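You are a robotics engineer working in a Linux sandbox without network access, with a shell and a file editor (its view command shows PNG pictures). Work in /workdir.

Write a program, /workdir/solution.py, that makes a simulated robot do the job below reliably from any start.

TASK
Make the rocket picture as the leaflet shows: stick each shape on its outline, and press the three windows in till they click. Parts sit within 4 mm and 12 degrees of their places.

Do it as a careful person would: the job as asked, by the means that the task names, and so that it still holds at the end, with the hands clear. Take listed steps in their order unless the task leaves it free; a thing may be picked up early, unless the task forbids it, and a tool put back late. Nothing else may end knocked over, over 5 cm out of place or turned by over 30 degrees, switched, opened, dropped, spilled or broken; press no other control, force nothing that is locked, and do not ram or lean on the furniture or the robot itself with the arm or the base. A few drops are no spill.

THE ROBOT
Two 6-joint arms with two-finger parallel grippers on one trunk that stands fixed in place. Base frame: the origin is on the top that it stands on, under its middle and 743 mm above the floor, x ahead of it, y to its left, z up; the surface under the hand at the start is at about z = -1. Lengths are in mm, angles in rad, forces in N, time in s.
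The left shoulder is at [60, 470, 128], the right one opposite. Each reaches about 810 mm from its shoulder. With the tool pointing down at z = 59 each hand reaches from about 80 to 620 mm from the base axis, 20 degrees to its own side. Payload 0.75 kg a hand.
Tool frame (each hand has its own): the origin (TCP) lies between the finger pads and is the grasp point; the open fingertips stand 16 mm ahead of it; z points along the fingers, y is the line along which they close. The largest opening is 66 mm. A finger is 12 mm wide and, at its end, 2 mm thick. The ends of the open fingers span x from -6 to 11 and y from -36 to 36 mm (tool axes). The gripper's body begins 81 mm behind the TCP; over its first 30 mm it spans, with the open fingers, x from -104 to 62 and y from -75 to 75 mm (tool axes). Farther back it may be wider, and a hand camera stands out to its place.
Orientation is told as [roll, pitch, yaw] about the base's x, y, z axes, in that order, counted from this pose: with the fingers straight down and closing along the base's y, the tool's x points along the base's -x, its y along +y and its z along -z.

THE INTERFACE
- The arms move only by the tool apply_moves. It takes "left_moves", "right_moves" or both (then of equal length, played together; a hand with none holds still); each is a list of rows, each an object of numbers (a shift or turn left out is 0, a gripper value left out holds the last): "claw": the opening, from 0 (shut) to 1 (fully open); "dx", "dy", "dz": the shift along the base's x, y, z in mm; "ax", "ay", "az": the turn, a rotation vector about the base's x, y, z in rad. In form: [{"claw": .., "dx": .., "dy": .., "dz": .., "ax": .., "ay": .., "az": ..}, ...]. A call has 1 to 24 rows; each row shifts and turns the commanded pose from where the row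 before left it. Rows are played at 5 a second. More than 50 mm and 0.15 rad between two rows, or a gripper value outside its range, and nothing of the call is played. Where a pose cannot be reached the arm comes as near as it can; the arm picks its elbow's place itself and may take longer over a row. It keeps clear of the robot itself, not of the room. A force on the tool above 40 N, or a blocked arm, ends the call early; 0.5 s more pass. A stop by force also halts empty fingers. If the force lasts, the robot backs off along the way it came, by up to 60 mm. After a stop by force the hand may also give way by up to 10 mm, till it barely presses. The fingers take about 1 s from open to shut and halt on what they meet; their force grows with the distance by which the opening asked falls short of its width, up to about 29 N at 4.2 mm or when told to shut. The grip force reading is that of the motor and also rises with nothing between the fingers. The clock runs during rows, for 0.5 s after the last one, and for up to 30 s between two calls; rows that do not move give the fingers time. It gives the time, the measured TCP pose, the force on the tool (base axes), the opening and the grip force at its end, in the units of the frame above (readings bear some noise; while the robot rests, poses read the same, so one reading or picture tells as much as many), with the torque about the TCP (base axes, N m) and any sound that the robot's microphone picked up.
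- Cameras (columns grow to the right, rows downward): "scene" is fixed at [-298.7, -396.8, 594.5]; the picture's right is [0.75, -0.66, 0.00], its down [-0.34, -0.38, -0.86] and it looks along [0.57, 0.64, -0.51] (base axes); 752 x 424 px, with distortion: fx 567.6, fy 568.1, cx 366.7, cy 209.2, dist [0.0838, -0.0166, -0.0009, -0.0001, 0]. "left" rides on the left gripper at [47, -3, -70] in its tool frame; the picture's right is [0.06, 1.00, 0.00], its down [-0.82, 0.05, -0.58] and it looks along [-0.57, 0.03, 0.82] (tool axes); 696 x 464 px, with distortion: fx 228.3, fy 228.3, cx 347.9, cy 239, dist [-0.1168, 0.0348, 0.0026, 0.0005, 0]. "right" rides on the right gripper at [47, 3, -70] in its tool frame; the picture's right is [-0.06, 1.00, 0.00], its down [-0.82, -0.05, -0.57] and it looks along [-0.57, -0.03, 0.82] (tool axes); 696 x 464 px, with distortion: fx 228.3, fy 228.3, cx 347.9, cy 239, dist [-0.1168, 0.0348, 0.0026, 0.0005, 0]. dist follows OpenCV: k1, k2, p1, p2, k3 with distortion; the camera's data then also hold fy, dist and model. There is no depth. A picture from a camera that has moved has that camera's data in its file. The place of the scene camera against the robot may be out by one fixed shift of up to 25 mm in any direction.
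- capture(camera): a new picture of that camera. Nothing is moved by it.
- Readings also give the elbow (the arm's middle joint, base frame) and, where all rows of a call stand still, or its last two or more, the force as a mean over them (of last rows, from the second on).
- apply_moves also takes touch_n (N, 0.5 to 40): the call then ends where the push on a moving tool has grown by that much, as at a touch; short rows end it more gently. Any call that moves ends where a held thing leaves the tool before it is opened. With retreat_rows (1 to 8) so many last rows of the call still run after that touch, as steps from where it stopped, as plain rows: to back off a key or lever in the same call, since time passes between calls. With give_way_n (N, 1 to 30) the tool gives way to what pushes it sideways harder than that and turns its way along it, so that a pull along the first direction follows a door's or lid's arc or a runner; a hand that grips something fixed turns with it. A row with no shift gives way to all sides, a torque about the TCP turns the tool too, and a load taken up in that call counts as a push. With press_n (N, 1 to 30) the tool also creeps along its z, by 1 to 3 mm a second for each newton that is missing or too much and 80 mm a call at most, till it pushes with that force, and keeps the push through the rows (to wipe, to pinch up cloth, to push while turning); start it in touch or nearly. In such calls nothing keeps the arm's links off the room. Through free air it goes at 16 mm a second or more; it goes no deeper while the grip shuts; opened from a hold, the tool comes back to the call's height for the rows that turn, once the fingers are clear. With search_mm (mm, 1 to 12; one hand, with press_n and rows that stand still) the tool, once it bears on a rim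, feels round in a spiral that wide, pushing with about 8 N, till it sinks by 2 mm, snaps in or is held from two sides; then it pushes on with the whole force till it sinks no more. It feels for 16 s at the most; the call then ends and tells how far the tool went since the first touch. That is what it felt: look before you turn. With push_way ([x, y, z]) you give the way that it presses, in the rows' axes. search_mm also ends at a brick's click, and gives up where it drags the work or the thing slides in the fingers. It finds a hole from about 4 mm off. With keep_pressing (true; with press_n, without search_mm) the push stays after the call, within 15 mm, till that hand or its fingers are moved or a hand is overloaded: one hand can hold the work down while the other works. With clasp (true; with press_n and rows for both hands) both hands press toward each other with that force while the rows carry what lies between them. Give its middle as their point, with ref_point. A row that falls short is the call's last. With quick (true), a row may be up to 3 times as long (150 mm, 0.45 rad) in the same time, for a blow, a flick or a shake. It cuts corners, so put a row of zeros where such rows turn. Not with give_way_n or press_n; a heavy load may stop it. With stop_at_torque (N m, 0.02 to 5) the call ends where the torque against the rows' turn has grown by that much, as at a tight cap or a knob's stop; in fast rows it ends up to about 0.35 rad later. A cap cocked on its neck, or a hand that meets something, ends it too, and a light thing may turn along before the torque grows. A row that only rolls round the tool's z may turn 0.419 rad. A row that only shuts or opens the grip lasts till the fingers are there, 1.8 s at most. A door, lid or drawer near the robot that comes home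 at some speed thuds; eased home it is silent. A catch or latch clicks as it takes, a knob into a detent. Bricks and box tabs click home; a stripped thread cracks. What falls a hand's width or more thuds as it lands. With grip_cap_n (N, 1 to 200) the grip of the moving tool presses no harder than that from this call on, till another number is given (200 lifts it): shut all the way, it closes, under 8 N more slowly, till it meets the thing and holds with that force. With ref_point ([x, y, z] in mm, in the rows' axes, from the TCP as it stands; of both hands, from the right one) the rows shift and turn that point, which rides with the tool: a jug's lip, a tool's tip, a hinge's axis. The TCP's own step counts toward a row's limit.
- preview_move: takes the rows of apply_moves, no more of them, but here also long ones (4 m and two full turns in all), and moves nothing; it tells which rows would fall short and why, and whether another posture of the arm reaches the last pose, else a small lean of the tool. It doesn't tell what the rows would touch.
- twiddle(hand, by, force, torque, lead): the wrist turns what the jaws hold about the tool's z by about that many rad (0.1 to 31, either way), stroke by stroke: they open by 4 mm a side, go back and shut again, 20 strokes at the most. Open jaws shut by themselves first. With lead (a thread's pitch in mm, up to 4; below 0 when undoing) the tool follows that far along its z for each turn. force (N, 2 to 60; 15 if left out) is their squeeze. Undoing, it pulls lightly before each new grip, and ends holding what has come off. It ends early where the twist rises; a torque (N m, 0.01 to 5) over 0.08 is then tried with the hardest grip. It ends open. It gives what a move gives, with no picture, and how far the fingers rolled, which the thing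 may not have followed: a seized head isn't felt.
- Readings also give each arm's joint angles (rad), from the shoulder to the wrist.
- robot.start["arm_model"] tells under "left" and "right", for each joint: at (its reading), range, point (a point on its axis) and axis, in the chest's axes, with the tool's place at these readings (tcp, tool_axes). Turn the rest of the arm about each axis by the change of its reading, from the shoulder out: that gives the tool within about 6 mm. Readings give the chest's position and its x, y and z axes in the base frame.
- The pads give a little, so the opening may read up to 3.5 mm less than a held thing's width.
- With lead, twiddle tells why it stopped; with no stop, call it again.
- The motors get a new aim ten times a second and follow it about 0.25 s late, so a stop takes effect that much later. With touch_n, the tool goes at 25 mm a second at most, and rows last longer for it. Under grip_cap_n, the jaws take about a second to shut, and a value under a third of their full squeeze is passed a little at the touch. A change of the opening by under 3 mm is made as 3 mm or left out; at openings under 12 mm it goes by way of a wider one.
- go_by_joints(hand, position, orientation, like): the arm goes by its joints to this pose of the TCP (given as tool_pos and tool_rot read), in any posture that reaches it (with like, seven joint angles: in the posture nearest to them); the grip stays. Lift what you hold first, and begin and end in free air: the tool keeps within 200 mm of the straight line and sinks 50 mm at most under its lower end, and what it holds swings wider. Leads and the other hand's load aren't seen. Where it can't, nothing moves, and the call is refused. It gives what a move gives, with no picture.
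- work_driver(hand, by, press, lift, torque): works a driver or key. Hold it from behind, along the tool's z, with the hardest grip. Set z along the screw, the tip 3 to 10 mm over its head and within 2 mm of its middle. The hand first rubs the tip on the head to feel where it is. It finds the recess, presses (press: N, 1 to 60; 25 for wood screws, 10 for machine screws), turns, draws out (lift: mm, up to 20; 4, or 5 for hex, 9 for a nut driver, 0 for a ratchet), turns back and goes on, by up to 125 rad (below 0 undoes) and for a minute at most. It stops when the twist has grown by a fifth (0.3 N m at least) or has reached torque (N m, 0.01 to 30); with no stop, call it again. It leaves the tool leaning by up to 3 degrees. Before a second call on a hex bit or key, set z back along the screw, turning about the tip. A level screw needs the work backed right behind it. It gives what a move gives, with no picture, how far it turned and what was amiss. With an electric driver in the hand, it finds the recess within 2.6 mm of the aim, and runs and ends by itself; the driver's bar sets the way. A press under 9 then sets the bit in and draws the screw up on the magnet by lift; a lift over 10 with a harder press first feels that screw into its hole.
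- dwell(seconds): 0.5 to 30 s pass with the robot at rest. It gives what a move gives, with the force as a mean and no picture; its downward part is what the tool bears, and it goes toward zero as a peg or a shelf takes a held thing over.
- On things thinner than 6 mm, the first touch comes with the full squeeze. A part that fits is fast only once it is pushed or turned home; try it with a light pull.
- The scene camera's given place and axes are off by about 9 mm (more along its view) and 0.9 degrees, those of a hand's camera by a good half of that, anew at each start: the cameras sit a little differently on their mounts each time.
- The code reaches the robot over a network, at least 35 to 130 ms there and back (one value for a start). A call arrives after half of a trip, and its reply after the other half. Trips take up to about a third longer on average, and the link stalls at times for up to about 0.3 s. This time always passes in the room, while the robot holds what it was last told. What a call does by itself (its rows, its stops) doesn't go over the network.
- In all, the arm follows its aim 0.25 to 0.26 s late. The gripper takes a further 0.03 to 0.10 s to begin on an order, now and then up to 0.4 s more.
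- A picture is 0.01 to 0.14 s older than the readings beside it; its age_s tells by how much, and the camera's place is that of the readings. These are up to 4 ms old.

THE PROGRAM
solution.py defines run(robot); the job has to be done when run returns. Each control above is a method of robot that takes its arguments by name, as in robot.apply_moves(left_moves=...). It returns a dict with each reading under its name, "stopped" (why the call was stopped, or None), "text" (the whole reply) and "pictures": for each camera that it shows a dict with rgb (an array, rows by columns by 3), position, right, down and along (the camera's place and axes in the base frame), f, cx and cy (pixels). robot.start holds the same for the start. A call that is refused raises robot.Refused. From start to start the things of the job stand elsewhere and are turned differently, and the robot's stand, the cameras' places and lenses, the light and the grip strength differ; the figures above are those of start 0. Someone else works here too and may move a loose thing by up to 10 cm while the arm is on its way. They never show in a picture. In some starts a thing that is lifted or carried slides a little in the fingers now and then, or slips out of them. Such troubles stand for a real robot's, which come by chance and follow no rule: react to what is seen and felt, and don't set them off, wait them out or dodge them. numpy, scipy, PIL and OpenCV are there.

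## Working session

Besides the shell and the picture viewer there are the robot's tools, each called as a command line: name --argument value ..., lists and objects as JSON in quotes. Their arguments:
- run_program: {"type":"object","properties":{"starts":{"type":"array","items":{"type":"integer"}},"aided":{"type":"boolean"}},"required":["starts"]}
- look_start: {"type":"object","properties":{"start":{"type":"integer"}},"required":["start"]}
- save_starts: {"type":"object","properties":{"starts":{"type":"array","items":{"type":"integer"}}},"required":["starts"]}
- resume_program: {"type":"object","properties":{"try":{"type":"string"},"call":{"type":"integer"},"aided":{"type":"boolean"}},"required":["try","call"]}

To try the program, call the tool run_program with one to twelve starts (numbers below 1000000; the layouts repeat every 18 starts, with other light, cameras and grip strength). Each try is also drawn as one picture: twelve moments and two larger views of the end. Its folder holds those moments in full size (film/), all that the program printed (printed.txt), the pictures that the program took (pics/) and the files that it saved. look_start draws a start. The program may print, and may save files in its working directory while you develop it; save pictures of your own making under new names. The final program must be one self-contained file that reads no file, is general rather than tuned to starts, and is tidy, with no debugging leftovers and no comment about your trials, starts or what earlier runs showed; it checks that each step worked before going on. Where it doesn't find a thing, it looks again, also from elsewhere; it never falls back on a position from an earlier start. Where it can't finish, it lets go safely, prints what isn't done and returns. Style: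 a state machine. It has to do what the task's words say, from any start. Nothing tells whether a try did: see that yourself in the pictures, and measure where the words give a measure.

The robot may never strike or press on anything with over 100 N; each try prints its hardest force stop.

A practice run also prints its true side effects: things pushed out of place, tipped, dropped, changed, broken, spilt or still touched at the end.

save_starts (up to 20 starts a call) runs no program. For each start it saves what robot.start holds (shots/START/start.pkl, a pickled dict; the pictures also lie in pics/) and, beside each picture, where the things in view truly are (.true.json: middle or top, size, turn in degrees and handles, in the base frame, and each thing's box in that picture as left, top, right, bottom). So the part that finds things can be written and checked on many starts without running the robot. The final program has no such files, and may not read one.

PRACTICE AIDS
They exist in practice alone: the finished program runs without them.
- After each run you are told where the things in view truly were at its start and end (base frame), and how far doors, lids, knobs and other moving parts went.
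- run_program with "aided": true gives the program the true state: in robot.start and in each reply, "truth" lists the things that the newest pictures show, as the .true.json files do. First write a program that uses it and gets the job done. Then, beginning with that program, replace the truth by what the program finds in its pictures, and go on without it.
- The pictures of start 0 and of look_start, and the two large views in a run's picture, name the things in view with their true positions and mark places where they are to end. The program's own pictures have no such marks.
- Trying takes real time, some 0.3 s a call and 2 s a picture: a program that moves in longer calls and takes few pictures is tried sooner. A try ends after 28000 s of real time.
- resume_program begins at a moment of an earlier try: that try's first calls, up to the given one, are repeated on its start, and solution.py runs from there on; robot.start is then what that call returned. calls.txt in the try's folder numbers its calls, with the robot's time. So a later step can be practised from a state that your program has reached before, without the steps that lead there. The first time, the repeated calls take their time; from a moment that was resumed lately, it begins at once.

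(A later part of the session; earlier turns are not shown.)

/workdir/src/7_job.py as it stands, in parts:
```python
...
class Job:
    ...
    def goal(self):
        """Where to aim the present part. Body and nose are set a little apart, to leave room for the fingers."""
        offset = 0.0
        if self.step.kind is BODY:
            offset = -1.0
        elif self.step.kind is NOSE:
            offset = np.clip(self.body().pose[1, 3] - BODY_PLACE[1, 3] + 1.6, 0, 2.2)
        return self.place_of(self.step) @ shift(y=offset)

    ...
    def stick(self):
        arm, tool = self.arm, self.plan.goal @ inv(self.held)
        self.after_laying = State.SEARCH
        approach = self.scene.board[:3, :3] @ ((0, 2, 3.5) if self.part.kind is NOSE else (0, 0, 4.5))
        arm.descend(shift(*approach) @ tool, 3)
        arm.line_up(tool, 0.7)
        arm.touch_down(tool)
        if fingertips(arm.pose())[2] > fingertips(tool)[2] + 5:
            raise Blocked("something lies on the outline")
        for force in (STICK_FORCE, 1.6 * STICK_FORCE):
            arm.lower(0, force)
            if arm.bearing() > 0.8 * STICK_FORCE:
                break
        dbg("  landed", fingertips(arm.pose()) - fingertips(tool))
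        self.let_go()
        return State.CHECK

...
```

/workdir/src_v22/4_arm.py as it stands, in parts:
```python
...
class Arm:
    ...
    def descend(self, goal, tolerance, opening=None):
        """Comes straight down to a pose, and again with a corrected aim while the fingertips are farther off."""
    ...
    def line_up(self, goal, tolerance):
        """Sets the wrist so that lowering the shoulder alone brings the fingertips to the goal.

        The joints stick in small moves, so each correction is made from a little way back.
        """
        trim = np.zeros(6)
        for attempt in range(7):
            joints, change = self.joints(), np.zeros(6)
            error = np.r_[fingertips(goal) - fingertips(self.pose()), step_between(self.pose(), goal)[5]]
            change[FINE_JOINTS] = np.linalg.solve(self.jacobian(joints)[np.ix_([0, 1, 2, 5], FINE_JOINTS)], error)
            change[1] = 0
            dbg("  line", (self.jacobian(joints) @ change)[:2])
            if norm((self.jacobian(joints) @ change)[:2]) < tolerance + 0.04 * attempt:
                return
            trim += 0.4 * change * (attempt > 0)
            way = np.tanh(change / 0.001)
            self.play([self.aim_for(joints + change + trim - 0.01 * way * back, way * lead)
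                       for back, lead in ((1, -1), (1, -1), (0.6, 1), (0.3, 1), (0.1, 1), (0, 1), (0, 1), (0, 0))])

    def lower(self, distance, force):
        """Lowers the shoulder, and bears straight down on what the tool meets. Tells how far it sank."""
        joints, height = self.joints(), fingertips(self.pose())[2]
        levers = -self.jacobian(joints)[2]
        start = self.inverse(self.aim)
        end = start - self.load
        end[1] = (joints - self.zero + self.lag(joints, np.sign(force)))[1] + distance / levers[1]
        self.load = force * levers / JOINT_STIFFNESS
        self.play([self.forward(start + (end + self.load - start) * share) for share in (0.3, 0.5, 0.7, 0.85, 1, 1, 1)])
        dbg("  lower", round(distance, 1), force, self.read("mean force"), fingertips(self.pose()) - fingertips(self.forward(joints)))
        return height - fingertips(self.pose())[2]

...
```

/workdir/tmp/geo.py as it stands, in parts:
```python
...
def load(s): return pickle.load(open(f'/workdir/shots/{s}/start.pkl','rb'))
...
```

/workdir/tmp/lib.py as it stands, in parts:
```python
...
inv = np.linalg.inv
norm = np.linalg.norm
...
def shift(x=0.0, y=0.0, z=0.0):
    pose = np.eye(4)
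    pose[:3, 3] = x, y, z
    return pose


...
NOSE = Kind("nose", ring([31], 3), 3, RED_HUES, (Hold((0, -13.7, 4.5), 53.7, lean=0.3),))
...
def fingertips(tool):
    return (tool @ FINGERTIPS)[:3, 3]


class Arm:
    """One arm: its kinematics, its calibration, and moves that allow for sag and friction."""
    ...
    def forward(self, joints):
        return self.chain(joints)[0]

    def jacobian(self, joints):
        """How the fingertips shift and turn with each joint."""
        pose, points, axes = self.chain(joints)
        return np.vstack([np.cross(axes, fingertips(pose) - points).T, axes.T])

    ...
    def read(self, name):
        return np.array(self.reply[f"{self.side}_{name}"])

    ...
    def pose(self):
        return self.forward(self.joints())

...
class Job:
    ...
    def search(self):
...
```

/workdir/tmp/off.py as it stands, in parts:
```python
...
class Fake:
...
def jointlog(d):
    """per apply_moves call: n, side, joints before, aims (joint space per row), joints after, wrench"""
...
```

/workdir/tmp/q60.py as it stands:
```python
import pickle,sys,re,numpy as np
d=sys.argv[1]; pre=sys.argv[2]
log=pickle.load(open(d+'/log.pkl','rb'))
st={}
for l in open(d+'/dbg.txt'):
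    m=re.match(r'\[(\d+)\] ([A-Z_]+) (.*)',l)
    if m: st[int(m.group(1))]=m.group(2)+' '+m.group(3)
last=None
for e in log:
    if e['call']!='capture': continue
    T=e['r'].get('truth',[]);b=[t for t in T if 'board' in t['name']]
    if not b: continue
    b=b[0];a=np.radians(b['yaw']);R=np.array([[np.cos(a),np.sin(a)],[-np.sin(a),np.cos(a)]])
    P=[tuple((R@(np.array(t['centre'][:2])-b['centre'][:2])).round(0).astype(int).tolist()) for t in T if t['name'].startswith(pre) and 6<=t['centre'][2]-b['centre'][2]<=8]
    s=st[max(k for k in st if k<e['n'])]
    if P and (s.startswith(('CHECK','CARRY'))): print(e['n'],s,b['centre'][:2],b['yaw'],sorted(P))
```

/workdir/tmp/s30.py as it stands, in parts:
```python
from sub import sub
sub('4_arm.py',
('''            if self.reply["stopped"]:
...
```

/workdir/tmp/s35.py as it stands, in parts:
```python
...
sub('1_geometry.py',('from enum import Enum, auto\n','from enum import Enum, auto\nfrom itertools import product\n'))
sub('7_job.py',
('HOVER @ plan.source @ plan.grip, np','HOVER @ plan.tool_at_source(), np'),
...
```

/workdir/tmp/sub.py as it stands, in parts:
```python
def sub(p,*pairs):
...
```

```bash
cd /workdir && timeout 100 python tmp/q61.py 039 nose; grep -h -E ' grip |plans' runs/039_start{47,48,51}/dbg.txt | sed 's/  */ /g' | paste -sd' ' | cut -c1-1500
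```

```text
body 6 attempts [0 1 4 1] err mean [ 0.6 -0.6] p50/90 [0.9 1.5 2. ] gap [4.5 4.6 5. ] landz [-0.4 -0.1  0.2] first [1.5 1.9]
nose 15 attempts [0 0 4 6 3 1 1] err mean [-0.3  1.8] p50/90 [2.2 3.2 5.7] gap [0.6 1.3 5.9] landz [-5.6 -1.8 -0.6] first [1.7 2.3]
/039_start45 85 3 last [ 0.1 -0.6] gap 4.5 land [ 0.8 -0.6 -0.9] aim 0.6 by -0.4 p [1.1 2.4] b [-0.6 -0. ]
/039_start45 109 2 last [-0.2 -0.4] gap 5.9 land [ 0.3  0.6 -1. ] aim 0.6 by -0.4 p [-0.5  1.5] b [-0.2 -0. ]
/039_start47 85 5 last [ 0.3 -0.5] gap 0.6 land [-0.6  0.  -0.6] aim 0.0 by -1.9 p [-4.5  3.5] b [ 3.3 -4.9]
/039_start47 115 2 last [-0.5 -0.3] gap 1.6 land [ 0.   1.  -1.5] aim 0.0 by -1.9 p [-1.   0.7] b [-1. -1.]
/039_start47 137 2 last [0.3 0.7] gap 7.5 land [ 0.1  0.5 -5.6] aim 0.0 by -1.9 p [-0.9  0.2] b [-0.4 -0.6]
/039_start48 94 3 last [0.2 0.6] gap 6.5 land [-0.1 -0.9 -2.9] aim 0.9 by -0.1 p [-0.3  2.7] b [0.5 0.5]
/039_start48 117 6 last [-0.4  0.3] gap 10.1 land [ 0.2  0.1 -2.5] aim 0.9 by -0.1 p [-0.3  2.6] b [-0.1 -0.4]
/039_start48 142 2 last [0.1 0.7] gap 5.6 land [ 0.1 -0.5 -1.6] aim 0.9 by -0.1 p [0.3 1.5] b [0.3 0.5]
/039_start51 87 4 last [-0.4  0.6] gap 11.9 land [ 0.4 -1.2 -3.4] aim 0.1 by -0.9 p [-0.2  2.7] b [1.2 0.4]
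/039_start51 112 3 last [-0.6 -0.5] gap 6.4 land [-0.5  1.5 -2. ] aim 0.1 by -0.9 p [-3.1  1.8] b [-0.1 -0.2]
/039_start51 135 3 last [-0.5 -0. ] gap 5.3 land [ 0.7 -0.6 -2.1] aim 0.1 by -0.9 p [0.1 1.5] b [ 0.1 -0.1]
/039_start52 87 3 last [0.3 0.1] gap 6.7 land [ 1.3 -0.1 -1.7] aim 0.2 by -0.8 p [-0.1  2.5] b [0.9 0.1]
/039_start52 110 3 last [ 0.5 -0.5] gap 5.3 land [ 0.7  0.  -1.1] aim 0.2 by -0.8 p [0.2 1.6] b [-0.2 -0.2]
/039_start53 84 4 last [-0.6  0.3] gap 2.3 land [-0.5  0.2 -1.8] aim 0.6 by -0.4 p [-0.4  1.8] b [ 0.1 -0.7]
/039_start53 114 4 last [-0.2  0.8] gap 7.2 land [ 0.4 -0.2 -2.4] aim 0.6 by -0.4 p [0.5 2.2] b [-0.7 -0.8]
[32] plans [(0.2, True)] [41] grip 53.2 19.2 0.0 [51] plans [(0.8, True)] [57] grip 53.2 19.2 0.0 [72] plans [(17.1, True)] [82] grip 52.5 18.7 0.3 [99] plans [(6.6, True)] [111] grip 52.4 19.1 0.1 [126] plans [(9.1, True)] [133] grip 52.5 19.0 0.1 [32] plans [(0.3, True)] [42] plans [(0.6, True)] [48] grip 53.1 19.0 0.0 [63] plans [(14.8, False)] [72] grip 52.5 19.1 0.3 [82] plans [(6.7, True)] [90] grip 52.5 19.4 0.1 [106] plans [(10.5, True)] [113] grip 52.5 19.1 0.1 [132] plans [(13.6, True)] [138] grip 52.5 19.5 0.1 [32] plans [(0.4, True)] [39] grip 53.3 19.5 0.0 [52] plans [(11.8, False)] [57] plans [(11.9, False)] [63] grip 52.6 20.8 0.3 [73] plans [(3.7, True)] [83] grip 52.6 19.9 0.3 [101] plans [(5.1, True)] [108] grip 52.6 20.3 0.3 [124] plans [(8.6, True)] [131] grip 52.6 19.4 0.1
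```

```bash
cd /workdir && cat > tmp/q65.py <<'E'
import sys;sys.argv=['','029,030,037,038,039']
import io,contextlib
with contextlib.redirect_stdout(io.StringIO()): exec(open('/workdir/tmp/q61.py').read())
RR=R
from off import *
np.set_printoptions(precision=1)
cache={}
for k,v in RR.items():
    O=[]
    for c in v:
        d=glob.glob('/workdir/runs/*'+c['d'].strip('/'))[0]
        if d not in cache:
            log=pickle.load(open(d+'/log.pkl','rb'))
            for l in log: l.pop('png',0)
            cache[d]=(log,pickle.load(open(d+'/cal.pkl','rb')))
        log,cal=cache[d];l=log[int(c['n'])];s=l['kw']['camera'];a=Arm(Fake(log[0]['r']),s);a.mount,a.zero,_=cal[s];a.reply=log[int(c['n'])+1]['r']
        t=inv(cal['board'])@a.pose();e=(t@a.mount)[:3,3]-fingertips(t);u=e[:2]/norm(e[:2]);tan=norm(e[:2])/e[2]
        aim={'body':-.8,'nose':np.clip(c['by']+(1.6 if '039' in d else 1),0,2.2)}.get(k,0)
        land=(inv(cal['board'])[:3,:3]@c['land'])
        p=c['p']-[0,aim];q=p-land[:2]
        O.append([p@u,q@u,p@[-u[1],u[0]],c['land'][2],tan,u[1],p[1],q[1],land[:2]@u])
        if k=='nose' and '039' in d: print(np.array(O[-1]))
    O=np.array(O);O=O[abs(O[:,:3]).max(1)<4];print(k,'med',np.median(O,0),'sd',O.std(0),'corr',np.corrcoef(O[:,1],O[:,3]*O[:,4])[0,1].round(2))
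E
cd tmp && timeout 500 python q65.py
```

```text
Traceback (most recent call last):
  File "/workdir/tmp/q65.py", line 20, in <module>
    p=c['p']-[0,aim];q=p-land[:2]
      ~~~~~~^~~~~~~~
ValueError: operands could not be broadcast together with shapes (3,) (2,) 
```

```bash
cd /workdir/tmp && sed -i "s/p=c\['p'\]-/p=c['p'][:2]-/" q65.py && timeout 500 python q65.py
```

```text
flame med [ 0.4  0.4  0.  -1.3  0.5 -0.9 -0.  -0.2  0.1] sd [1.  0.8 0.7 1.  0.2 0.9 1.1 0.9 0.5] corr -0.59
body med [-0.2  0.1  0.1  0.   0.5 -1.   0.1 -0.2 -0.3] sd [0.8 0.5 0.7 0.8 0.  0.6 0.8 0.4 0.7] corr -0.07
window med [ 0.2 -0.2 -0.  -1.2  0.5 -0.5 -0.1 -0.1  0.2] sd [0.8 0.9 0.4 1.  0.2 0.7 0.6 0.7 0.7] corr -0.04
[ 1.   0.3 -1.3 -0.9  1.   1.   1.2  0.4  0.7]
[ 0.4  0.   0.4 -1.   1.   1.   0.3  0.1  0.4]
[ 2.5  3.1  5.1 -0.6  0.2  1.   3.5  4.1 -0.6]
[ 0.7  0.7  1.  -1.5  0.6  1.   0.7  0.7 -0. ]
[ 0.2  0.1  0.9 -5.6  0.6  1.   0.2  0.1  0.1]
[ 1.3  1.4  0.3 -2.9  0.7  1.   1.2  1.4 -0.2]
[ 1.2  1.   0.3 -2.5  0.7  1.   1.2  1.   0.2]
[ 0.  -0.1 -0.3 -1.6  0.4  1.   0.  -0.1  0.1]
[ 2.1  1.9  0.3 -3.4  1.   1.   2.1  1.9  0.2]
[ 1.   1.1  3.1 -2.   1.1  1.   1.1  1.2 -0.1]
[ 0.8  0.2 -0.1 -2.1  0.7  1.   0.8  0.2  0.6]
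[ 1.7  0.5 -0.  -1.7  1.   1.   1.7  0.5  1.2]
[ 0.8  0.2 -0.3 -1.1  0.9  1.   0.8  0.2  0.6]
[ 0.7  1.1  0.4 -1.8  1.   1.   0.7  1.1 -0.4]
[ 1.   0.6 -0.6 -2.4  0.7  1.   1.   0.6  0.4]
nose med [ 1.   0.8  0.  -1.6  0.6  1.   1.   1.   0.2] sd [1.1 1.  1.  0.9 0.3 0.7 1.  1.  0.6] corr -0.04
star med [ 0.4  0.4  0.1 -1.3  0.5 -0.5 -0.2 -0.2  0.1] sd [1.1 0.9 0.7 0.8 0.4 0.7 0.9 0.8 0.6] corr -0.47
```

```bash
cd /workdir && cat > tmp/q66.py <<'E'
from off import *
np.set_printoptions(precision=1)
for d,a0,a1 in (('039_start47',86,92),('038_start52',255,263),('038_start51',269,273),('039_start51',88,92)):
    print(d)
    for n,a,q0,A,q1,w,_ in jointlog('/workdir/runs/'+d):
        if a0<=n<=a1:
            if n==a0: print(q1*1, a.jacobian(q1)[:3].round().tolist())
            print(n,fingertips(a.forward(q1)),(q1-q0)*1000,w[:3])
E
cd tmp && timeout 500 python q66.py
```

```text
039_start47
[ 1.1 -0.4  0.5 -0.3  1.3 -2. ] [[-509.0, -57.0, -112.0, -180.0, -88.0, 0.0], [343.0, -107.0, -209.0, 89.0, -195.0, -3.0], [0.0, -610.0, -328.0, -61.0, -26.0, 0.0]]
86 [403.1  38.6   6.9] [ -1.4  38.3  15.4  -4.6 -49.1  15.2] [2.7 6.  1.4]
87 [403.1  37.5   5.3] [-1.1  2.5  0.   0.7  2.5  0.3] [4.3 6.  1.7]
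88 [402.8  37.7   5.3] [-0.5 -2.2  3.8  3.3 -3.5  2. ] [3.7 5.8 1.7]
89 [399.4  37.3   5.6] [ 0.4 -0.2 -4.  13.7 13.8 -2.4] [-1.5 -2.5  0.1]
90 [400.8  38.1   4.4] [ -0.2  -0.9   6.9  -4.4 -13.6   2.5] [3.6 6.  1.3]
91 [400.1  37.6   4.1] [ 0.5  2.9 -5.1  0.7  7.6 -2.3] [-0.8 -2.7  2.1]
92 [400.3  37.5   3.9] [ 0.3 -0.5  2.1 -2.2 -2.  -0.7] [-2.  -3.7  6. ]
038_start52
[ 1.2 -0.4  0.6 -0.3  1.2 -2. ] [[-545.0, -48.0, -96.0, -179.0, -58.0, 1.0], [303.0, -115.0, -230.0, 62.0, -204.0, -3.0], [0.0, -619.0, -340.0, -69.0, -38.0, -0.0]]
255 [362.5  75.    3.7] [ -0.3  34.   15.6 -10.  -43.3  41.6] [ 1.8  2.7 -2. ]
256 [362.1  74.2   1.4] [-4.2 -3.2 10.9 13.1 -9.  -3.2] [2.1 3.2 1.3]
257 [361.1  73.8   1.5] [ -3.4  -4.2   4.7  14.8  -1.1 -10. ] [2.9 4.7 3.2]
258 [360.6  73.6   1.5] [-2.9 -0.5 -1.3 12.   2.2 -3.6] [ 0.5 -1.9  1.5]
259 [359.8  73.4   1.3] [-3.8 -3.2  3.9 15.3 -2.1 -7.6] [1.6 2.2 2.2]
260 [359.5  73.7   1. ] [-5.3 -2.6  3.2 18.5 -5.4 -7.3] [1.6 4.6 3.1]
261 [357.4  76.9   1.3] [-0.8 -0.1 -2.7 18.2 -7.7 -0.8] [1.4 4.8 1.4]
262 [357.1  76.7   1.4] [-2.6 -2.4  2.7  9.2 -1.1 -5.4] [1.6 5.4 0.6]
263 [356.7  75.9   1.3] [ 1.4 -4.   8.9 -5.1 -3.7  6.1] [-1.6 -2.2  3. ]
038_start51
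[ 1.1 -0.5  0.7 -0.3  1.1 -2.2] [[-525.0, -54.0, -118.0, -171.0, -69.0, 1.0], [328.0, -109.0, -237.0, 72.0, -199.0, -3.0], [0.0, -616.0, -345.0, -57.0, -46.0, -0.0]]
269 [387.9  54.8   6.4] [ -1.6  23.4  24.2   4.2 -58.9   2. ] [-0.1 -0.4  3.2]
270 [389.9  50.    0.3] [ -6.   -1.   21.4  -2.9 -12.4   3.8] [-0.5 -2.7 -0.3]
271 [389.7  50.   -0.4] [-3.5 -0.9  2.3 12.2 -3.5  0.2] [3.3 4.2 0.6]
272 [387.4  50.   -1.9] [ -4.3  -0.1   0.3  25.4   2.3 -16.7] [ 2.4  3.2 -1.1]
273 [386.3  51.1  -2.3] [ -3.2  -1.2   1.5  17.6  -4.9 -10.5] [1.4 3.9 2.5]
039_start51
[-0.8 -0.5  0.8 -0.2  1.5  2.1] [[411.0, -84.0, -191.0, 148.0, -149.0, 1.0], [334.0, 89.0, 203.0, 151.0, 153.0, -3.0], [-0.0, -528.0, -265.0, -37.0, 28.0, -0.0]]
88 [393.6  59.2   5.6] [  4.5  21.7  22.9  11.7 -47.2  21.8] [-2.6  3.6 -1.3]
89 [394.5  58.4   6.4] [ 0.2  1.1 -5.2  0.1  0.2 -1.6] [ 1.5 -0.5 -0.3]
90 [391.8  58.2   7. ] [ 0.1  0.1 -0.1 -9.8  8.8  2.2] [-3.   2.7 -0.7]
91 [393.1  57.1   7.8] [ 0.   0.2 -3.9  0.5 -3.2  1.1] [ 1.6 -1.1  1.1]
92 [391.5  58.4  -2.6] [-0.5 20.  -0.8  0.1 -1.2  0.5] [-0.2  1.1  0.7]
```

```bash
cd /workdir && cat > tmp/p1.py <<'E'
from sub import sub
sub('4_arm.py',
 ('''        for attempt in range(7):
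''','''        for attempt in range(7):
            if fingertips(self.pose())[2] < fingertips(goal)[2] + 1.5:
                self.lower(-2.5, 0)
'''),
 ('np.sign(force)))[1]','np.sign(force or distance)))[1]'))
sub('7_job.py',
 ('BODY_PLACE[1, 3] + 1.6, 0, 2.2)','BODY_PLACE[1, 3] + 1.3, -0.5, 2.2)'),
 ('''        approach = self.scene.board[:3, :3] @ ((0, 2, 3.5) if self.part.kind is NOSE else (0, 0, 4.5))
        arm.descend(shift(*approach) @ tool, 3)
''','''        arm.descend(shift(z=4.5) @ tool, 3)
'''),
 ('fingertips(tool)[2] + 5:','fingertips(tool)[2] + 3.5:'))
E
cd tmp && python p1.py && cd .. && ./build.sh && grep -h -E 'landed' runs/0{28,29,30,37,38}*/dbg.txt | tr -d '[]' | awk '$5>1.5{print $5}' | sort -n | paste -sd' '
```

```text
1.73 1.83 1.87 3.9 4.76
```

run_program --starts '[54,55,56,57,58,59]' --aided true

```text
start 54: the program ran to its end; ended at 905 s after 412 calls; force stops 0; side effects: none; picture: runs/040_start54/film.png
truly, at the start (base frame, mm): picture board middle [360.0, 184.0, -5.0], turned -94.0 degrees; rocket body middle [367.0, 362.0, -2.0], turned -60.0 degrees; nose cone middle [455.0, -9.0, -2.0], turned -115.0 degrees; flame shape middle [189.0, 193.0, -3.0], turned 14.0 degrees; flame shape middle [265.0, 408.0, -2.0], turned -37.0 degrees; flame shape middle [193.0, -18.0, -2.0], turned 127.0 degrees; flame shape middle [90.0, 27.0, -3.0], turned -136.0 degrees; star shape middle [335.0, -48.0, -2.0], turned 81.0 degrees; star shape middle [458.0, 561.0, -3.0], turned -80.0 degrees; star shape middle [82.0, 127.0, -3.0], turned 25.0 degrees; star shape middle [486.0, 411.0, -2.0], turned 127.0 degrees; window disc middle [394.0, -105.0, 0.0], turned 16.0 degrees; window disc middle [339.0,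 -164.0, -2.0], turned 89.0 degrees; window disc middle [315.0, 45.0, 0.0], turned 25.0 degrees; letter tile middle [237.0, -211.0, 19.0], turned -94.0 degrees; letter tile middle [322.0, -217.0, 19.0], turned -94.0 degrees
truly, at the end (base frame, mm): picture board middle [357.0, 187.0, -5.0], turned -94.0 degrees; rocket body middle [364.0, 186.0, 2.0], turned -94.0 degrees; nose cone middle [440.0, 174.0, 2.0], turned 146.0 degrees; flame shape middle [273.0, 179.0, 2.0], turned -85.0 degrees; flame shape middle [279.0, 233.0, 2.0], turned -121.0 degrees; flame shape middle [275.0, 206.0, 2.0], turned -103.0 degrees; flame shape middle [274.0, 153.0, 2.0], turned -67.0 degrees; star shape middle [460.0, 247.0, 2.0], turned -94.0 degrees; star shape middle [419.0, 113.0, 2.0], turned -166.0 degrees; star shape middle [374.0, 257.0, 2.0], turned -22.0 degrees; star shape middle [328.0, 122.0, 2.0], turned -22.0 degrees; window disc middle [364.0, 186.0, 10.0], turned 42.0 degrees; window disc middle [402.0, 183.0, 10.0], turned 85.0 degrees; window disc middle [326.0, 188.0, 10.0], turned 51.0 degrees; letter tile middle [313.0, -341.0, 19.0], turned -94.0 degrees; letter stand middle [303.0, -554.0, 31.0], turned -94.0 degrees
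JUDGE 13/13 r1.1/0 n2.1/0 f1.5/0 f1.2/0 f1.6/0 f1.8/0 s1.6/0 s0.5/0 s0.9/0 s1.7/0 w1.1/15 w1.2/15 w1.5/15

start 55: the program ran to its end; ended at 1081 s after 475 calls; force stops 0; side effects: none; picture: runs/040_start55/film.png
truly, at the start (base frame, mm): picture board middle [356.0, 1.0, 2.0], turned -96.0 degrees; rocket body middle [248.0, 293.0, 5.0], turned -125.0 degrees; nose cone middle [428.0, -254.0, 5.0], turned 138.0 degrees; flame shape middle [473.0, 174.0, 5.0], turned -13.0 degrees; flame shape middle [62.0, 94.0, 3.0], turned 102.0 degrees; flame shape middle [299.0, -323.0, 4.0], turned 14.0 degrees; flame shape middle [324.0, -162.0, 5.0], turned 160.0 degrees; star shape middle [289.0, -240.0, 5.0], turned -92.0 degrees; star shape middle [146.0, 37.0, 3.0], turned -26.0 degrees; star shape middle [379.0, -166.0, 5.0], turned -139.0 degrees; star shape middle [350.0, 145.0, 5.0], turned 84.0 degrees; window disc middle [234.0, -158.0, 6.0], turned -167.0 degrees; window disc middle [155.0, -30.0, 5.0], turned -83.0 degrees; window disc middle [435.0, -168.0, 6.0], turned -27.0 degrees; letter tile middle [301.0, -398.0, 25.0], turned -96.0 degrees; letter tile middle [217.0, -389.0, 25.0], turned -96.0 degrees
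truly, at the end (base frame, mm): picture board middle [350.0, 2.0, 2.0], turned -96.0 degrees; rocket body middle [357.0, 1.0, 9.0], turned -96.0 degrees; nose cone middle [432.0, -14.0, 9.0], turned 144.0 degrees; flame shape middle [265.0, -3.0, 9.0], turned -87.0 degrees; flame shape middle [263.0, -28.0, 9.0], turned -70.0 degrees; flame shape middle [274.0, 51.0, 9.0], turned -123.0 degrees; flame shape middle [269.0, 24.0, 9.0], turned -105.0 degrees; star shape middle [454.0, 62.0, 9.0], turned -25.0 degrees; star shape middle [407.0, -72.0, 9.0], turned 48.0 degrees; star shape middle [370.0, 71.0, 9.0], turned -97.0 degrees; star shape middle [318.0, -64.0, 9.0], turned -97.0 degrees; window disc middle [320.0, 5.0, 16.0], turned -173.0 degrees; window disc middle [357.0, 1.0, 16.0], turned -89.0 degrees; window disc middle [395.0, -3.0, 16.0], turned 178.0 degrees; letter tile middle [294.0, -460.0, 25.0], turned -96.0 degrees; letter tile middle [301.0, -398.0, 25.0], turned -96.0 degrees
JUDGE 13/13 r1.0/0 n1.7/0 f0.7/0 f1.8/1 f1.5/0 f1.8/0 s1.7/1 s0.7/0 s1.4/1 s2.9/1 w0.2/14 w1.0/14 w0.8/14

start 56: the program ran to its end; ended at 977 s after 449 calls; force stops 0; side effects: none; picture: runs/040_start56/film.png
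truly, at the start (base frame, mm): picture board middle [347.0, 19.0, -3.0], turned -95.0 degrees; rocket body middle [361.0, 203.0, 0.0], turned -7.0 degrees; nose cone middle [349.0, -240.0, 0.0], turned 56.0 degrees; flame shape middle [499.0, 170.0, 0.0], turned 165.0 degrees; flame shape middle [362.0, 292.0, 0.0], turned -100.0 degrees; flame shape middle [167.0, 160.0, -2.0], turned 92.0 degrees; flame shape middle [71.0, -113.0, -2.0], turned -128.0 degrees; star shape middle [267.0, -156.0, 0.0], turned 134.0 degrees; star shape middle [160.0, 280.0, -2.0], turned -94.0 degrees; star shape middle [149.0, -131.0, -2.0], turned -178.0 degrees; star shape middle [472.0, 268.0, 0.0], turned -94.0 degrees; window disc middle [427.0, -159.0, 1.0], turned 94.0 degrees; window disc middle [191.0, -318.0, 0.0], turned 153.0 degrees; window disc middle [173.0, 89.0, 0.0], turned -79.0 degrees; leaflet middle [613.0, 5.0, 126.0], turned -96.0 degrees; letter tile middle [289.0, -387.0, 20.0], turned -96.0 degrees
truly, at the end (base frame, mm): picture board middle [341.0, 23.0, -3.0], turned -95.0 degrees; rocket body middle [348.0, 24.0, 4.0], turned 86.0 degrees; nose cone middle [423.0, 11.0, 4.0], turned 146.0 degrees; flame shape middle [257.0, -7.0, 4.0], turned -69.0 degrees; flame shape middle [257.0, 42.0, 4.0], turned -104.0 degrees; flame shape middle [255.0, 17.0, 4.0], turned -86.0 degrees; flame shape middle [264.0, 69.0, 4.0], turned -121.0 degrees; star shape middle [445.0, 82.0, 4.0], turned -167.0 degrees; star shape middle [399.0, -48.0, 4.0], turned 49.0 degrees; star shape middle [356.0, 95.0, 4.0], turned 49.0 degrees; star shape middle [312.0, -47.0, 4.0], turned -167.0 degrees; window disc middle [348.0, 24.0, 11.0], turned -30.0 degrees; window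 disc middle [386.0, 21.0, 11.0], turned 28.0 degrees; window disc middle [310.0, 27.0, 11.0], turned -86.0 degrees; letter tile middle [370.0, -427.0, 20.0], turned -96.0 degrees; letter tile middle [283.0, -449.0, 20.0], turned -96.0 degrees
JUDGE 13/13 r2.0/1 n2.2/1 f3.3/1 f2.1/0 f0.5/0 f1.9/1 s1.6/0 s1.4/0 s2.7/0 s0.8/0 w2.0/14 w2.2/14 w1.8/14

start 57: the program ran to its end; ended at 841 s after 387 calls; force stops 0; side effects: none; picture: runs/040_start57/film.png
truly, at the start (base frame, mm): picture board middle [253.0, 139.0, 3.0], turned -78.0 degrees; rocket body middle [283.0, 344.0, 6.0], turned -54.0 degrees; nose cone middle [355.0, -114.0, 6.0], turned 36.0 degrees; flame shape middle [285.0, 435.0, 6.0], turned 83.0 degrees; flame shape middle [147.0, 352.0, 6.0], turned 149.0 degrees; flame shape middle [150.0, -30.0, 6.0], turned 26.0 degrees; flame shape middle [19.0, 141.0, 4.0], turned 123.0 degrees; star shape middle [222.0, -224.0, 4.0], turned -77.0 degrees; star shape middle [39.0, 309.0, 4.0], turned -102.0 degrees; star shape middle [186.0, -147.0, 6.0], turned -118.0 degrees; star shape middle [197.0, 421.0, 6.0], turned 63.0 degrees; window disc middle [193.0, -8.0, 7.0], turned 161.0 degrees; window disc middle [387.0, -24.0, 7.0], turned -9.0 degrees; window disc middle [283.0, -15.0, 7.0], turned -172.0 degrees; leaflet middle [519.0, 230.0, 132.0], turned -78.0 degrees; letter tile middle [324.0, -258.0, 26.0], turned -78.0 degrees
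truly, at the end (base frame, mm): picture board middle [249.0, 143.0, 3.0], turned -79.0 degrees; rocket body middle [256.0, 145.0, 10.0], turned -79.0 degrees; nose cone middle [343.0, 161.0, 10.0], turned -79.0 degrees; flame shape middle [161.0, 166.0, 10.0], turned -106.0 degrees; flame shape middle [177.0, 88.0, 10.0], turned -52.0 degrees; flame shape middle [164.0, 140.0, 10.0], turned -88.0 degrees; flame shape middle [169.0, 112.0, 10.0], turned -70.0 degrees; star shape middle [334.0, 227.0, 10.0], turned -151.0 degrees; star shape middle [329.0, 88.0, 10.0], turned -80.0 degrees; star shape middle [246.0, 212.0, 10.0], turned 137.0 degrees; star shape middle [239.0, 69.0, 10.0], turned 65.0 degrees; window disc middle [256.0, 145.0, 17.0], turned -159.0 degrees; window disc middle [293.0, 152.0, 17.0], turned 1.0 degrees; window disc middle [219.0, 138.0, 17.0], turned 168.0 degrees; letter tile middle [349.0, -380.0, 26.0], turned -78.0 degrees; letter tile middle [266.0, -397.0, 26.0], turned -78.0 degrees
JUDGE 13/13 r1.0/0 n2.5/0 f1.0/0 f1.0/0 f0.7/0 f1.6/0 s0.9/0 s1.2/1 s0.7/0 s2.4/0 w1.0/14 w1.2/14 w0.9/14

start 58: the program ran to its end; ended at 1152 s after 532 calls; force stops 0; side effects: none; picture: runs/040_start58/film.png
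truly, at the start (base frame, mm): picture board middle [279.0, 55.0, -1.0], turned -83.0 degrees; rocket body middle [331.0, 262.0, 2.0], turned 10.0 degrees; nose cone middle [376.0, -240.0, 2.0], turned 6.0 degrees; flame shape middle [86.0, 296.0, 1.0], turned 121.0 degrees; flame shape middle [206.0, 384.0, 0.0], turned 68.0 degrees; flame shape middle [40.0, 82.0, 0.0], turned -154.0 degrees; flame shape middle [420.0, -137.0, 2.0], turned -3.0 degrees; star shape middle [366.0, -134.0, 2.0], turned -77.0 degrees; star shape middle [325.0, 380.0, 2.0], turned 176.0 degrees; star shape middle [262.0, -202.0, 2.0], turned 97.0 degrees; star shape middle [236.0, 265.0, 2.0], turned -46.0 degrees; window disc middle [392.0, -84.0, 3.0], turned -173.0 degrees; window disc middle [186.0, -99.0, 3.0], turned 39.0 degrees; window disc middle [295.0, -85.0, 3.0], turned -100.0 degrees; leaflet middle [548.0, 88.0, 128.0], turned -83.0 degrees; letter tile middle [319.0, -347.0, 22.0], turned -83.0 degrees
truly, at the end (base frame, mm): picture board middle [280.0, 54.0, -1.0], turned -84.0 degrees; rocket body middle [288.0, 55.0, 6.0], turned 97.0 degrees; nose cone middle [362.0, 70.0, 6.0], turned 37.0 degrees; flame shape middle [194.0, 84.0, 6.0], turned -111.0 degrees; flame shape middle [198.0, 31.0, 6.0], turned -75.0 degrees; flame shape middle [202.0, 5.0, 6.0], turned -57.0 degrees; flame shape middle [193.0, 57.0, 6.0], turned -93.0 degrees; star shape middle [372.0, 132.0, 6.0], turned -83.0 degrees; star shape middle [352.0, -5.0, 6.0], turned 60.0 degrees; star shape middle [285.0, 124.0, 6.0], turned -156.0 degrees; star shape middle [264.0, -17.0, 6.0], turned -12.0 degrees; window disc middle [325.0, 59.0, 13.0], turned -171.0 degrees; window disc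 middle [288.0, 55.0, 13.0], turned 164.0 degrees; window disc middle [250.0, 51.0, 13.0], turned -94.0 degrees; letter tile middle [327.0, -408.0, 22.0], turned -83.0 degrees; letter tile middle [334.0, -470.0, 22.0], turned -83.0 degrees
JUDGE 13/13 r0.2/1 n1.9/1 f1.5/0 f1.0/0 f0.6/0 f2.1/0 s0.2/1 s1.2/0 s0.9/0 s0.7/0 w0.8/14 w0.2/14 w0.2/14

start 59: the program ran to its end; ended at 1050 s after 460 calls; force stops 0; side effects: none; picture: runs/040_start59/film.png
truly, at the start (base frame, mm): picture board middle [313.0, 52.0, 0.0], turned -83.0 degrees; rocket body middle [250.0, 334.0, 3.0], turned 2.0 degrees; nose cone middle [126.0, -156.0, 2.0], turned -173.0 degrees; flame shape middle [225.0, 190.0, 3.0], turned -15.0 degrees; flame shape middle [88.0, 35.0, 2.0], turned 124.0 degrees; flame shape middle [130.0, -277.0, 2.0], turned 121.0 degrees; flame shape middle [302.0, -97.0, 3.0], turned 56.0 degrees; star shape middle [367.0, -211.0, 3.0], turned 23.0 degrees; star shape middle [371.0, 224.0, 3.0], turned -28.0 degrees; star shape middle [278.0, -289.0, 3.0], turned -75.0 degrees; star shape middle [371.0, 348.0, 3.0], turned 65.0 degrees; window disc middle [354.0, -148.0, 5.0], turned 6.0 degrees; window disc middle [444.0, -142.0, 5.0], turned -93.0 degrees; window disc middle [272.0, -219.0, 5.0], turned 133.0 degrees; letter tile middle [353.0, -357.0, 24.0], turned -82.0 degrees; letter tile middle [269.0, -368.0, 24.0], turned -82.0 degrees
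truly, at the end (base frame, mm): picture board middle [312.0, 49.0, 0.0], turned -83.0 degrees; rocket body middle [318.0, 51.0, 7.0], turned 97.0 degrees; nose cone middle [394.0, 67.0, 7.0], turned 37.0 degrees; flame shape middle [229.0, 25.0, 7.0], turned -74.0 degrees; flame shape middle [237.0, -1.0, 7.0], turned -56.0 degrees; flame shape middle [226.0, 78.0, 7.0], turned -110.0 degrees; flame shape middle [227.0, 52.0, 7.0], turned -92.0 degrees; star shape middle [400.0, 125.0, 7.0], turned 133.0 degrees; star shape middle [388.0, -9.0, 7.0], turned -83.0 degrees; star shape middle [316.0, 120.0, 7.0], turned -11.0 degrees; star shape middle [297.0, -26.0, 7.0], turned -155.0 degrees; window disc middle [318.0, 51.0, 15.0], turned 133.0 degrees; window disc middle [356.0, 55.0, 15.0], turned 64.0 degrees; window disc middle [280.0, 46.0, 15.0], turned -130.0 degrees; letter tile middle [361.0, -418.0, 24.0], turned -82.0 degrees; letter tile middle [277.0, -429.0, 24.0], turned -82.0 degrees
JUDGE 13/13 r2.2/0 n2.3/0 f0.6/0 f1.6/0 f1.1/0 f0.7/0 s2.2/0 s1.3/0 s1.7/0 s1.1/0 w2.2/15 w1.7/15 w2.3/15
```

```bash
cd /workdir && cat > tmp/anom.py <<'E'
import glob,re,sys,collections,numpy as np
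def arr(s): return np.array([float(x) for x in re.search(r'\[([-\d.e+ ]+)\]',s[s.index(']')+1:]).group(1).split()])
for d in sorted(glob.glob('/workdir/runs/%s*'%sys.argv[1])):
    L=open(d+'/dbg.txt').read().split('\n');S=[(m.group(1),m.group(2),m.group(3).split()[-1]) for l in L for m in [re.match(r'\[(\d+)\] ([A-Z_]+) (.*)',l)] if m]
    ok={('SURVEY','CHOOSE'),('CHOOSE','INSPECT'),('INSPECT','PICK'),('PICK','LIFT'),('LIFT','CARRY'),('CARRY','STICK'),('CARRY','INSERT'),('STICK','CHECK'),('INSERT','CHECK'),('CHECK','PRESS'),('CHECK','TICK_OFF'),('PRESS','TICK_OFF'),('TICK_OFF','CHOOSE'),('CHOOSE','REVIEW'),('REVIEW','WITHDRAW'),('CARRY','LAY_DOWN'),('LAY_DOWN','CHOOSE')}
    odd=[f'{b[0]}:{a[1][:4]}>{b[1][:4]}:{a[2][:2]}' for a,b in zip(S,S[1:]) if (a[1],b[1]) not in ok]
    bs=[float(l.split()[-1]) for l in L if ' board ' in l]
    rv=[np.linalg.norm(arr(l)[:2]).round(1).item() for l in L if ' placed ' in l][-10:]
    print(d.split('start')[-1],'lay',sum(s[1]=='LAY_DOWN' for s in S),*odd,'| board',np.sort(bs)[:2],'rev',max(rv or [0]),[l[:70] for l in L if '!!' in l])
E
python tmp/anom.py 040; python tmp/q61.py 040 nose; grep placed runs/040_start56/dbg.txt | tail -10 | sed 's/  */ /g'
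```

```text
54 lay 2 | board [0.94 0.94] rev 2.3 []
55 lay 1 315:CHEC>CHOO:st 391:CHEC>CHOO:st 405:CARR>PUT_:st 406:PUT_>LAY_:st 412:LAY_>FIND:st 416:FIND>LOOK:st 418:LOOK>CHOO:st | board [0.78 0.83] rev 2.0 []
56 lay 0 282:CHEC>CHOO:no 399:CHEC>CHOO:st | board [0.77 0.9 ] rev 3.1 []
57 lay 1 | board [0.83 0.84] rev 1.9 []
58 lay 1 60:INSP>FIND:fl 63:FIND>LOOK:fl 66:LOOK>CHOO:fl 159:CHEC>CHOO:bo 334:CHEC>CHOO:no 339:INSP>CHOO:no 384:CHEC>CHOO:st 429:CHEC>CHOO:st | board [0.83 0.85] rev 1.8 []
59 lay 1 236:INSP>FIND:wi 241:FIND>LOOK:wi 247:LOOK>CHOO:wi | board [0.84 0.91] rev 3.2 []
flame 24 attempts [0 5 5 6 3 2 2 1] err mean [0.2 0. ] p50/90 [0.9 1.4 1.5] gap [-1.6  3.4  5.9] landz [-4.  -1.3  0.5] first [1.5 2.2]
body 7 attempts [0 0 2 4 1] err mean [ 0.4 -0.8] p50/90 [0.8 2.  2.4] gap [3.  3.1 4.1] landz [-0.3  0.1  0.5] first [1.5 1.9]
window 18 attempts [0 0 2 2 2 5 1 6] err mean [ 0.2 -0.3] p50/90 [0.6 1.  1.4] gap [-1.4 -1.2  6.4] landz [-2.9 -1.3  1. ] first [1.4 2.1]
nose 8 attempts [0 1 2 5] err mean [-0.   2.1] p50/90 [2.1 2.8 3.4] gap [-1.9  0.7  6. ] landz [-4.8 -1.1 -0.5] first [1.5 2. ]
star 29 attempts [ 0  4 13  7  1  1  2  1] err mean [ 0.2 -0.4] p50/90 [1.3 2.8 3.9] gap [-2.8 -0.3  5.9] landz [-2.4 -1.   0.5] first [1.4 2.7]
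/040_start54 290 3 last [ 0.3 -0.7] gap 7.5 land [ 1.4  0.1 -1.1] aim 0.8 by -0.2 p [0.1 2.1] b [ 0.2 -0.6]
/040_start55 255 3 last [ 0.3 -0.1] gap -1.9 land [ 0.3 -0.3 -0.6] aim 0.2 by -0.8 p [0.  1.5] b [-0.1  0.1]
/040_start56 271 3 last [ 0.2 -0.2] gap 5.4 land [-0.2 -0.8 -1.1] aim 1.0 by -0.0 p [-0.1  3.4] b [ 1.4 -1.6]
/040_start56 298 1 last [ 0.2 -0.3] gap 7.7 land [-0.9  2.  -4.8] aim 1.0 by -0.0 p [-0.6  2. ] b [-0.8 -1.5]
/040_start57 247 3 last [-0.7 -0.2] gap 5.6 land [ 1.5 -0.2 -0.8] aim 0.0 by -1.3 p [-0.2  2.2] b [2.8 0. ]
/040_start58 324 2 last [-0.4  0. ] gap 5.6 land [ 1.2 -0.  -0.5] aim 0.4 by -0.6 p [0.8 2.4] b [-0.4 -0.6]
/040_start58 351 2 last [-0.3 -0.6] gap 6.3 land [ 0.9 -0.2 -1. ] aim 0.4 by -0.6 p [0.4 1.9] b [ 0.1 -0.1]
/040_start59 317 3 last [-0.2 -0.2] gap 7.8 land [ 0.6 -0.3 -1.7] aim 0.0 by -1.6 p [-0.3  2.3] b [-0.5 -0.3]
[425] placed [ 1.83 -0.23 0.01] 0.4 53 1.0 0.0 flame
[427] placed [-0.31 -0.12 0.01] 0.0 53 1.0 0.0 flame
[429] placed [0.45 2.06 0.01] 0.7 52 0.98 0.0 flame
[431] placed [-2.13 2.21 0.01] 2.0 53 1.0 0.0 flame
[434] placed [-1.14 -0.75 0.08] 0.6 149 0.97 0.0 body
[436] placed [-0.8 1.8 0.01] 0.6 75 1.0 0.0 nose
[439] placed [0.49 0.31 0.01] 0.3 50 1.0 0.0 pink star
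[441] placed [-1.35 -1.27 0.01] 0.3 50 1.0 0.0 green star
[444] placed [-0.41 -0.02 0.01] 0.3 50 1.0 0.0 blue star
[446] placed [-0.53 0.72 0.01] 0.3 50 1.0 0.0 gold star
```

```bash
cd /workdir && awk -F'[][]' '$2>=380 && $2<=406' runs/040_start55/dbg.txt | grep -E 'board|placed|held' | sed 's/  */ /g'; grep placed runs/040_start59/dbg.txt | sed 's/  */ /g' | grep -E 'body|nose'; grep placed runs/040_start56/dbg.txt | head -5| sed 's/  */ /g'; timeout 100 python tmp/q60.py runs/040_start56 fl | tail -22
```

```text
[391] board [ 2.81 -2.07 0.36 -0.03 -0.01 0.07] 64 0.93
[391] placed [-3.2 2.3 0.01] 0.8 59 0.86 0.0 gold star
[405] held [ 0.28 0.77 0.03 0.1 0.03 -0.45] 46 1.0 21.1
[405] board [-0.57 -1.9 0.3 -0. 0.01 -0.31] 22 0.88
[405] board [-0.56 -1.89 0.3 0. 0. -0.34] 22 0.88
[155] placed [-0.6 -1.59 0.04] 0.0 154 1.0 0.0 body
[328] placed [-0.35 2.28 -0.01] 0.1 75 1.0 0.0 nose
[441] placed [-0.62 -1.78 0.03] 0.1 154 1.0 0.0 body
[448] placed [-0.73 1.7 0.01] 0.1 75 1.0 0.0 nose
[56] placed [ 1.35 0.46 -0. ] 0.1 49 0.92 0.0 flame
[76] placed [-0.47 0.25 -0. ] 0.3 56 0.97 0.0 flame
[106] placed [0.63 0.11 0.01] 0.3 52 0.98 0.0 flame
[132] placed [-1.16 0.53 -0.01] 0.6 50 0.94 0.0 flame
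[154] placed [ 0.5 -0.04 0.04] 0.1 154 1.0 0.0 body
143 CARRY body [346.0, 21.0] -95.0 [(-39, -82), (-12, -85), (13, -84), (39, -82)]
154 CHECK body [346.0, 21.0] -95.0 [(-39, -82), (-12, -85), (13, -84), (39, -82)]
164 CARRY window [346.0, 21.0] -95.0 [(-39, -82), (-12, -85), (13, -84), (39, -82)]
176 CHECK window [346.0, 21.0] -95.0 [(-39, -82), (-12, -85), (13, -84), (39, -82)]
198 CARRY window [346.0, 21.0] -95.0 [(-39, -82), (-12, -85), (13, -84), (39, -82)]
208 CHECK window [345.0, 22.0] -95.0 [(-38, -82), (-12, -85), (13, -84), (40, -81)]
230 CARRY window [345.0, 22.0] -95.0 [(-38, -82), (-12, -85), (13, -84), (40, -81)]
248 CHECK window [343.0, 22.0] -95.0 [(-38, -80), (-12, -84), (13, -84), (40, -80)]
271 CARRY nose [343.0, 22.0] -95.0 [(-38, -81), (-12, -85), (13, -84), (39, -80)]
282 CHECK nose [342.0, 21.0] -95.0 [(-39, -81), (-13, -85), (12, -84), (39, -80)]
298 CARRY nose [342.0, 22.0] -95.0 [(-38, -81), (-12, -85), (13, -84), (38, -80)]
307 CHECK nose [342.0, 22.0] -95.0 [(-38, -81), (-12, -85), (13, -84), (38, -81)]
318 CARRY pink star [342.0, 22.0] -95.0 [(-38, -81), (-12, -85), (13, -84), (38, -81)]
328 CHECK pink star [341.0, 22.0] -95.0 [(-39, -80), (-12, -84), (13, -84), (37, -80)]
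342 CARRY green star [341.0, 22.0] -95.0 [(-39, -80), (-12, -84), (13, -84), (37, -80)]
353 CHECK green star [341.0, 23.0] -95.0 [(-38, -81), (-12, -85), (13, -84), (38, -80)]
365 CARRY blue star [341.0, 23.0] -95.0 [(-38, -81), (-12, -85), (13, -84), (38, -80)]
376 CHECK blue star [341.0, 23.0] -95.0 [(-38, -81), (-12, -85), (13, -84), (38, -80)]
387 CARRY gold star [341.0, 23.0] -95.0 [(-38, -81), (-12, -85), (13, -84), (38, -80)]
399 CHECK gold star [341.0, 23.0] -95.0 [(-39, -81), (-12, -85), (13, -84), (37, -81)]
411 CARRY gold star [341.0, 23.0] -95.0 [(-39, -81), (-12, -85), (13, -85), (37, -81)]
423 CHECK gold star [341.0, 23.0] -95.0 [(-39, -81), (-12, -85), (13, -85), (37, -81)]
```

```bash
cd /workdir && cat > tmp/q67.py <<'E'
import glob,re,sys,numpy as np
np.set_printoptions(precision=1,suppress=True,linewidth=200)
def arr(s): return np.array([float(x) for x in re.search(r'\[([-\d.e+ ]+)\]',s[s.index(']')+1:]).group(1).split()])
for d in sorted(sum([glob.glob('/workdir/runs/%s*'%p) for p in sys.argv[1].split(',')],[])):
    L=open(d+'/dbg.txt').read().split('\n');C=[];V=[];rev=0
    for l in L:
        if ' placed ' in l:
            last=arr(l)[:2]
            if rev: V.append(last)
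        if 'TICK_OFF' in l and 'window' not in l: C.append(last)
        if 'REVIEW' in l: rev+=1
    if rev!=1 or len(V)!=10: continue
    D=np.array(V)-C;a=np.radians([-9,9,-27,27])
    print(d[-7:],'along',-np.sin(a)*D[:4,0]+np.cos(a)*D[:4,1],'across',np.cos(a)*D[:4,0]+np.sin(a)*D[:4,1],'others',np.linalg.norm(D[4:],axis=1))
E
python tmp/q67.py 029,030,038,040
```

```text
start39 along [ 0.6 -0.1  0.2  0.6] across [ 0.1  0.1  0.5 -0.5] others [0.1 1.  0.5 0.3 0.4 0.8]
start41 along [0.8 0.  0.3 0.1] across [ 0.   0.1  0.3 -0.3] others [1.8 0.3 0.3 0.4 0.1 1. ]
start40 along [ 0.2 -0.8  0.4  0.2] across [0.5 0.1 0.4 0.4] others [0.1 0.4 0.2 0.8 0.5 0.5]
start43 along [ 0.2 -0.1  0.7  0.5] across [0.3 0.1 0.5 0.6] others [0.2 0.7 0.5 0.  0.6 0.8]
start44 along [-0.3 -0.   0.2 -0.2] across [0.1 0.2 0.6 0.3] others [0.3 0.4 0.7 0.2 0.3 0.2]
start45 along [ 1.5 -0.7  0.4 -0.3] across [ 0.3  0.3  0.6 -0.1] others [1.1 0.2 1.1 0.7 0.7 1.1]
start47 along [ 1.   0.3  0.8 -0.2] across [-0.4 -0.1 -0.2  0.2] others [0.3 0.3 0.3 0.2 0.3 1. ]
start48 along [ 0.3  0.1  0.8 -0.2] across [-0.2  0.1  0.2  0.3] others [0.3 0.4 0.5 0.6 0.7 0.3]
start49 along [0.  0.4 0.7 0. ] across [0.4 0.1 0.3 0.5] others [0.  1.  0.9 0.9 0.3 0.4]
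start51 along [-0.4  0.   0.1  0.3] across [ 0.3 -0.3  0.6 -0. ] others [1.8 0.3 0.7 0.2 0.3 0.8]
start53 along [ 0.8 -0.1  0.7  0.6] across [-0.2  0.   0.2  0.5] others [1.9 1.1 0.1 0.3 0.3 0.2]
start54 along [ 1.  -0.1  0.4 -0. ] across [ 0.2  0.3 -0.   0. ] others [0.8 0.2 0.5 0.2 0.1 0.2]
start55 along [-0.2  0.8  0.7 -0.4] across [-0.1  0.   0.1  0.1] others [0.5 0.6 0.2 0.2 0.3 0.3]
start56 along [-0.6 -0.4  1.7  1.9] across [ 0.6  0.1 -1.  -0.1] others [1.8 0.3 0.5 0.1 0.5 0.3]
start57 along [ 0.8 -0.2 -0.  -0.2] across [ 0.4  0.3  0.5 -0.2] others [0.  0.4 0.1 0.3 0.2 0.2]
start58 along [-1.4 -0.2 -0.1 -0.1] across [-0.1 -0.4  0.1 -0.2] others [0.2 0.2 0.5 0.2 0.  0.4]
start59 along [0.7 0.1 0.9 0.9] across [-0.7 -0.1 -1.5  0.2] others [0.2 0.7 0.7 0.6 0.3 0.9]
```

```bash
cd /workdir && grep -E 'placed| board ' runs/040_start59/dbg.txt | tail -20 | sed 's/  */ /g' | paste - - | cut -c1-150; grep -B3 TICK_OFF runs/040_start59/dbg.txt | grep 'placed.*\(star\|flame\)' | sed 's/  */ /g'
```

```text
[430] board [ 1.31 -1.64 -0.06 0.06 -0.05 -0.04] 132 0.99	[430] placed [-0.17 0.65 0.01] 0.2 53 1.0 0.0 flame
[432] board [-0.06 -0.2 -0.07 0.07 -0.03 -0.04] 126 1.0	[432] placed [ 0. -0.13 0.01] 0.1 53 1.0 0.0 flame
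[435] board [-1.34 -0.11 -0.9 -0.02 0.02 0.07] 78 1.0	[435] placed [0.25 1.05 0.02] 0.0 53 1.0 0.0 flame
[438] board [ 1.23 0.28 1.09 0.1 -0.03 -0.08] 140 1.0	[438] placed [0.59 0.96 0.02] 0.2 53 1.0 0.0 flame
[441] board [-0.91 -0.13 -0.2 -0. 0.03 0.1 ] 93 1.0	[441] placed [-0.62 -1.78 0.03] 0.1 154 1.0 0.0 body
[448] board [ 1.08 1.08 0.72 0.24 0.06 -0.02] 130 0.98	[448] placed [-0.73 1.7 0.01] 0.1 75 1.0 0.0 nose
[450] board [ 0.41 0.88 -0.19 0.11 -0. 0.04] 85 1.0	[450] placed [ 1. -0.72 0.01] 0.1 50 1.0 0.0 pink star
[452] board [ 0.02 -1.91 -0.32 -0.01 0.16 -0.04] 138 1.0	[452] placed [1.76 0.2 0.01] 0.2 50 1.0 0.0 green star
[455] board [0.29 1.71 0.05 0.35 0.07 0.05] 157 1.0	[455] placed [-0.5 0.21 0.01] 0.1 50 1.0 0.0 blue star
[457] board [-0.8 -0.63 -0.52 0.18 0.03 -0.06] 119 0.98	[457] placed [3.14 0.28 0.01] 0.4 49 0.98 0.0 gold star
[54] placed [ 0.41 -0.15 0. ] 0.1 51 0.96 0.0 flame
[81] placed [ 0.16 -0.22 0. ] 0.1 55 0.95 0.0 flame
[107] placed [ 1.19 -0.4 -0. ] 0.1 53 1.0 0.0 flame
[133] placed [0.83 0.02 0.01] 0.1 53 1.0 0.0 flame
[349] placed [ 0.96 -0.07 0.01] 0.2 57 0.97 0.0 pink star
[373] placed [ 1.28 -0.2 -0.01] 0.1 66 0.96 0.0 green star
[402] placed [-0.42 0.48 0.02] 0.1 50 1.0 0.0 blue star
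[428] placed [ 2.21 0.24 -0.03] 0.7 62 0.91 0.0 gold star
```

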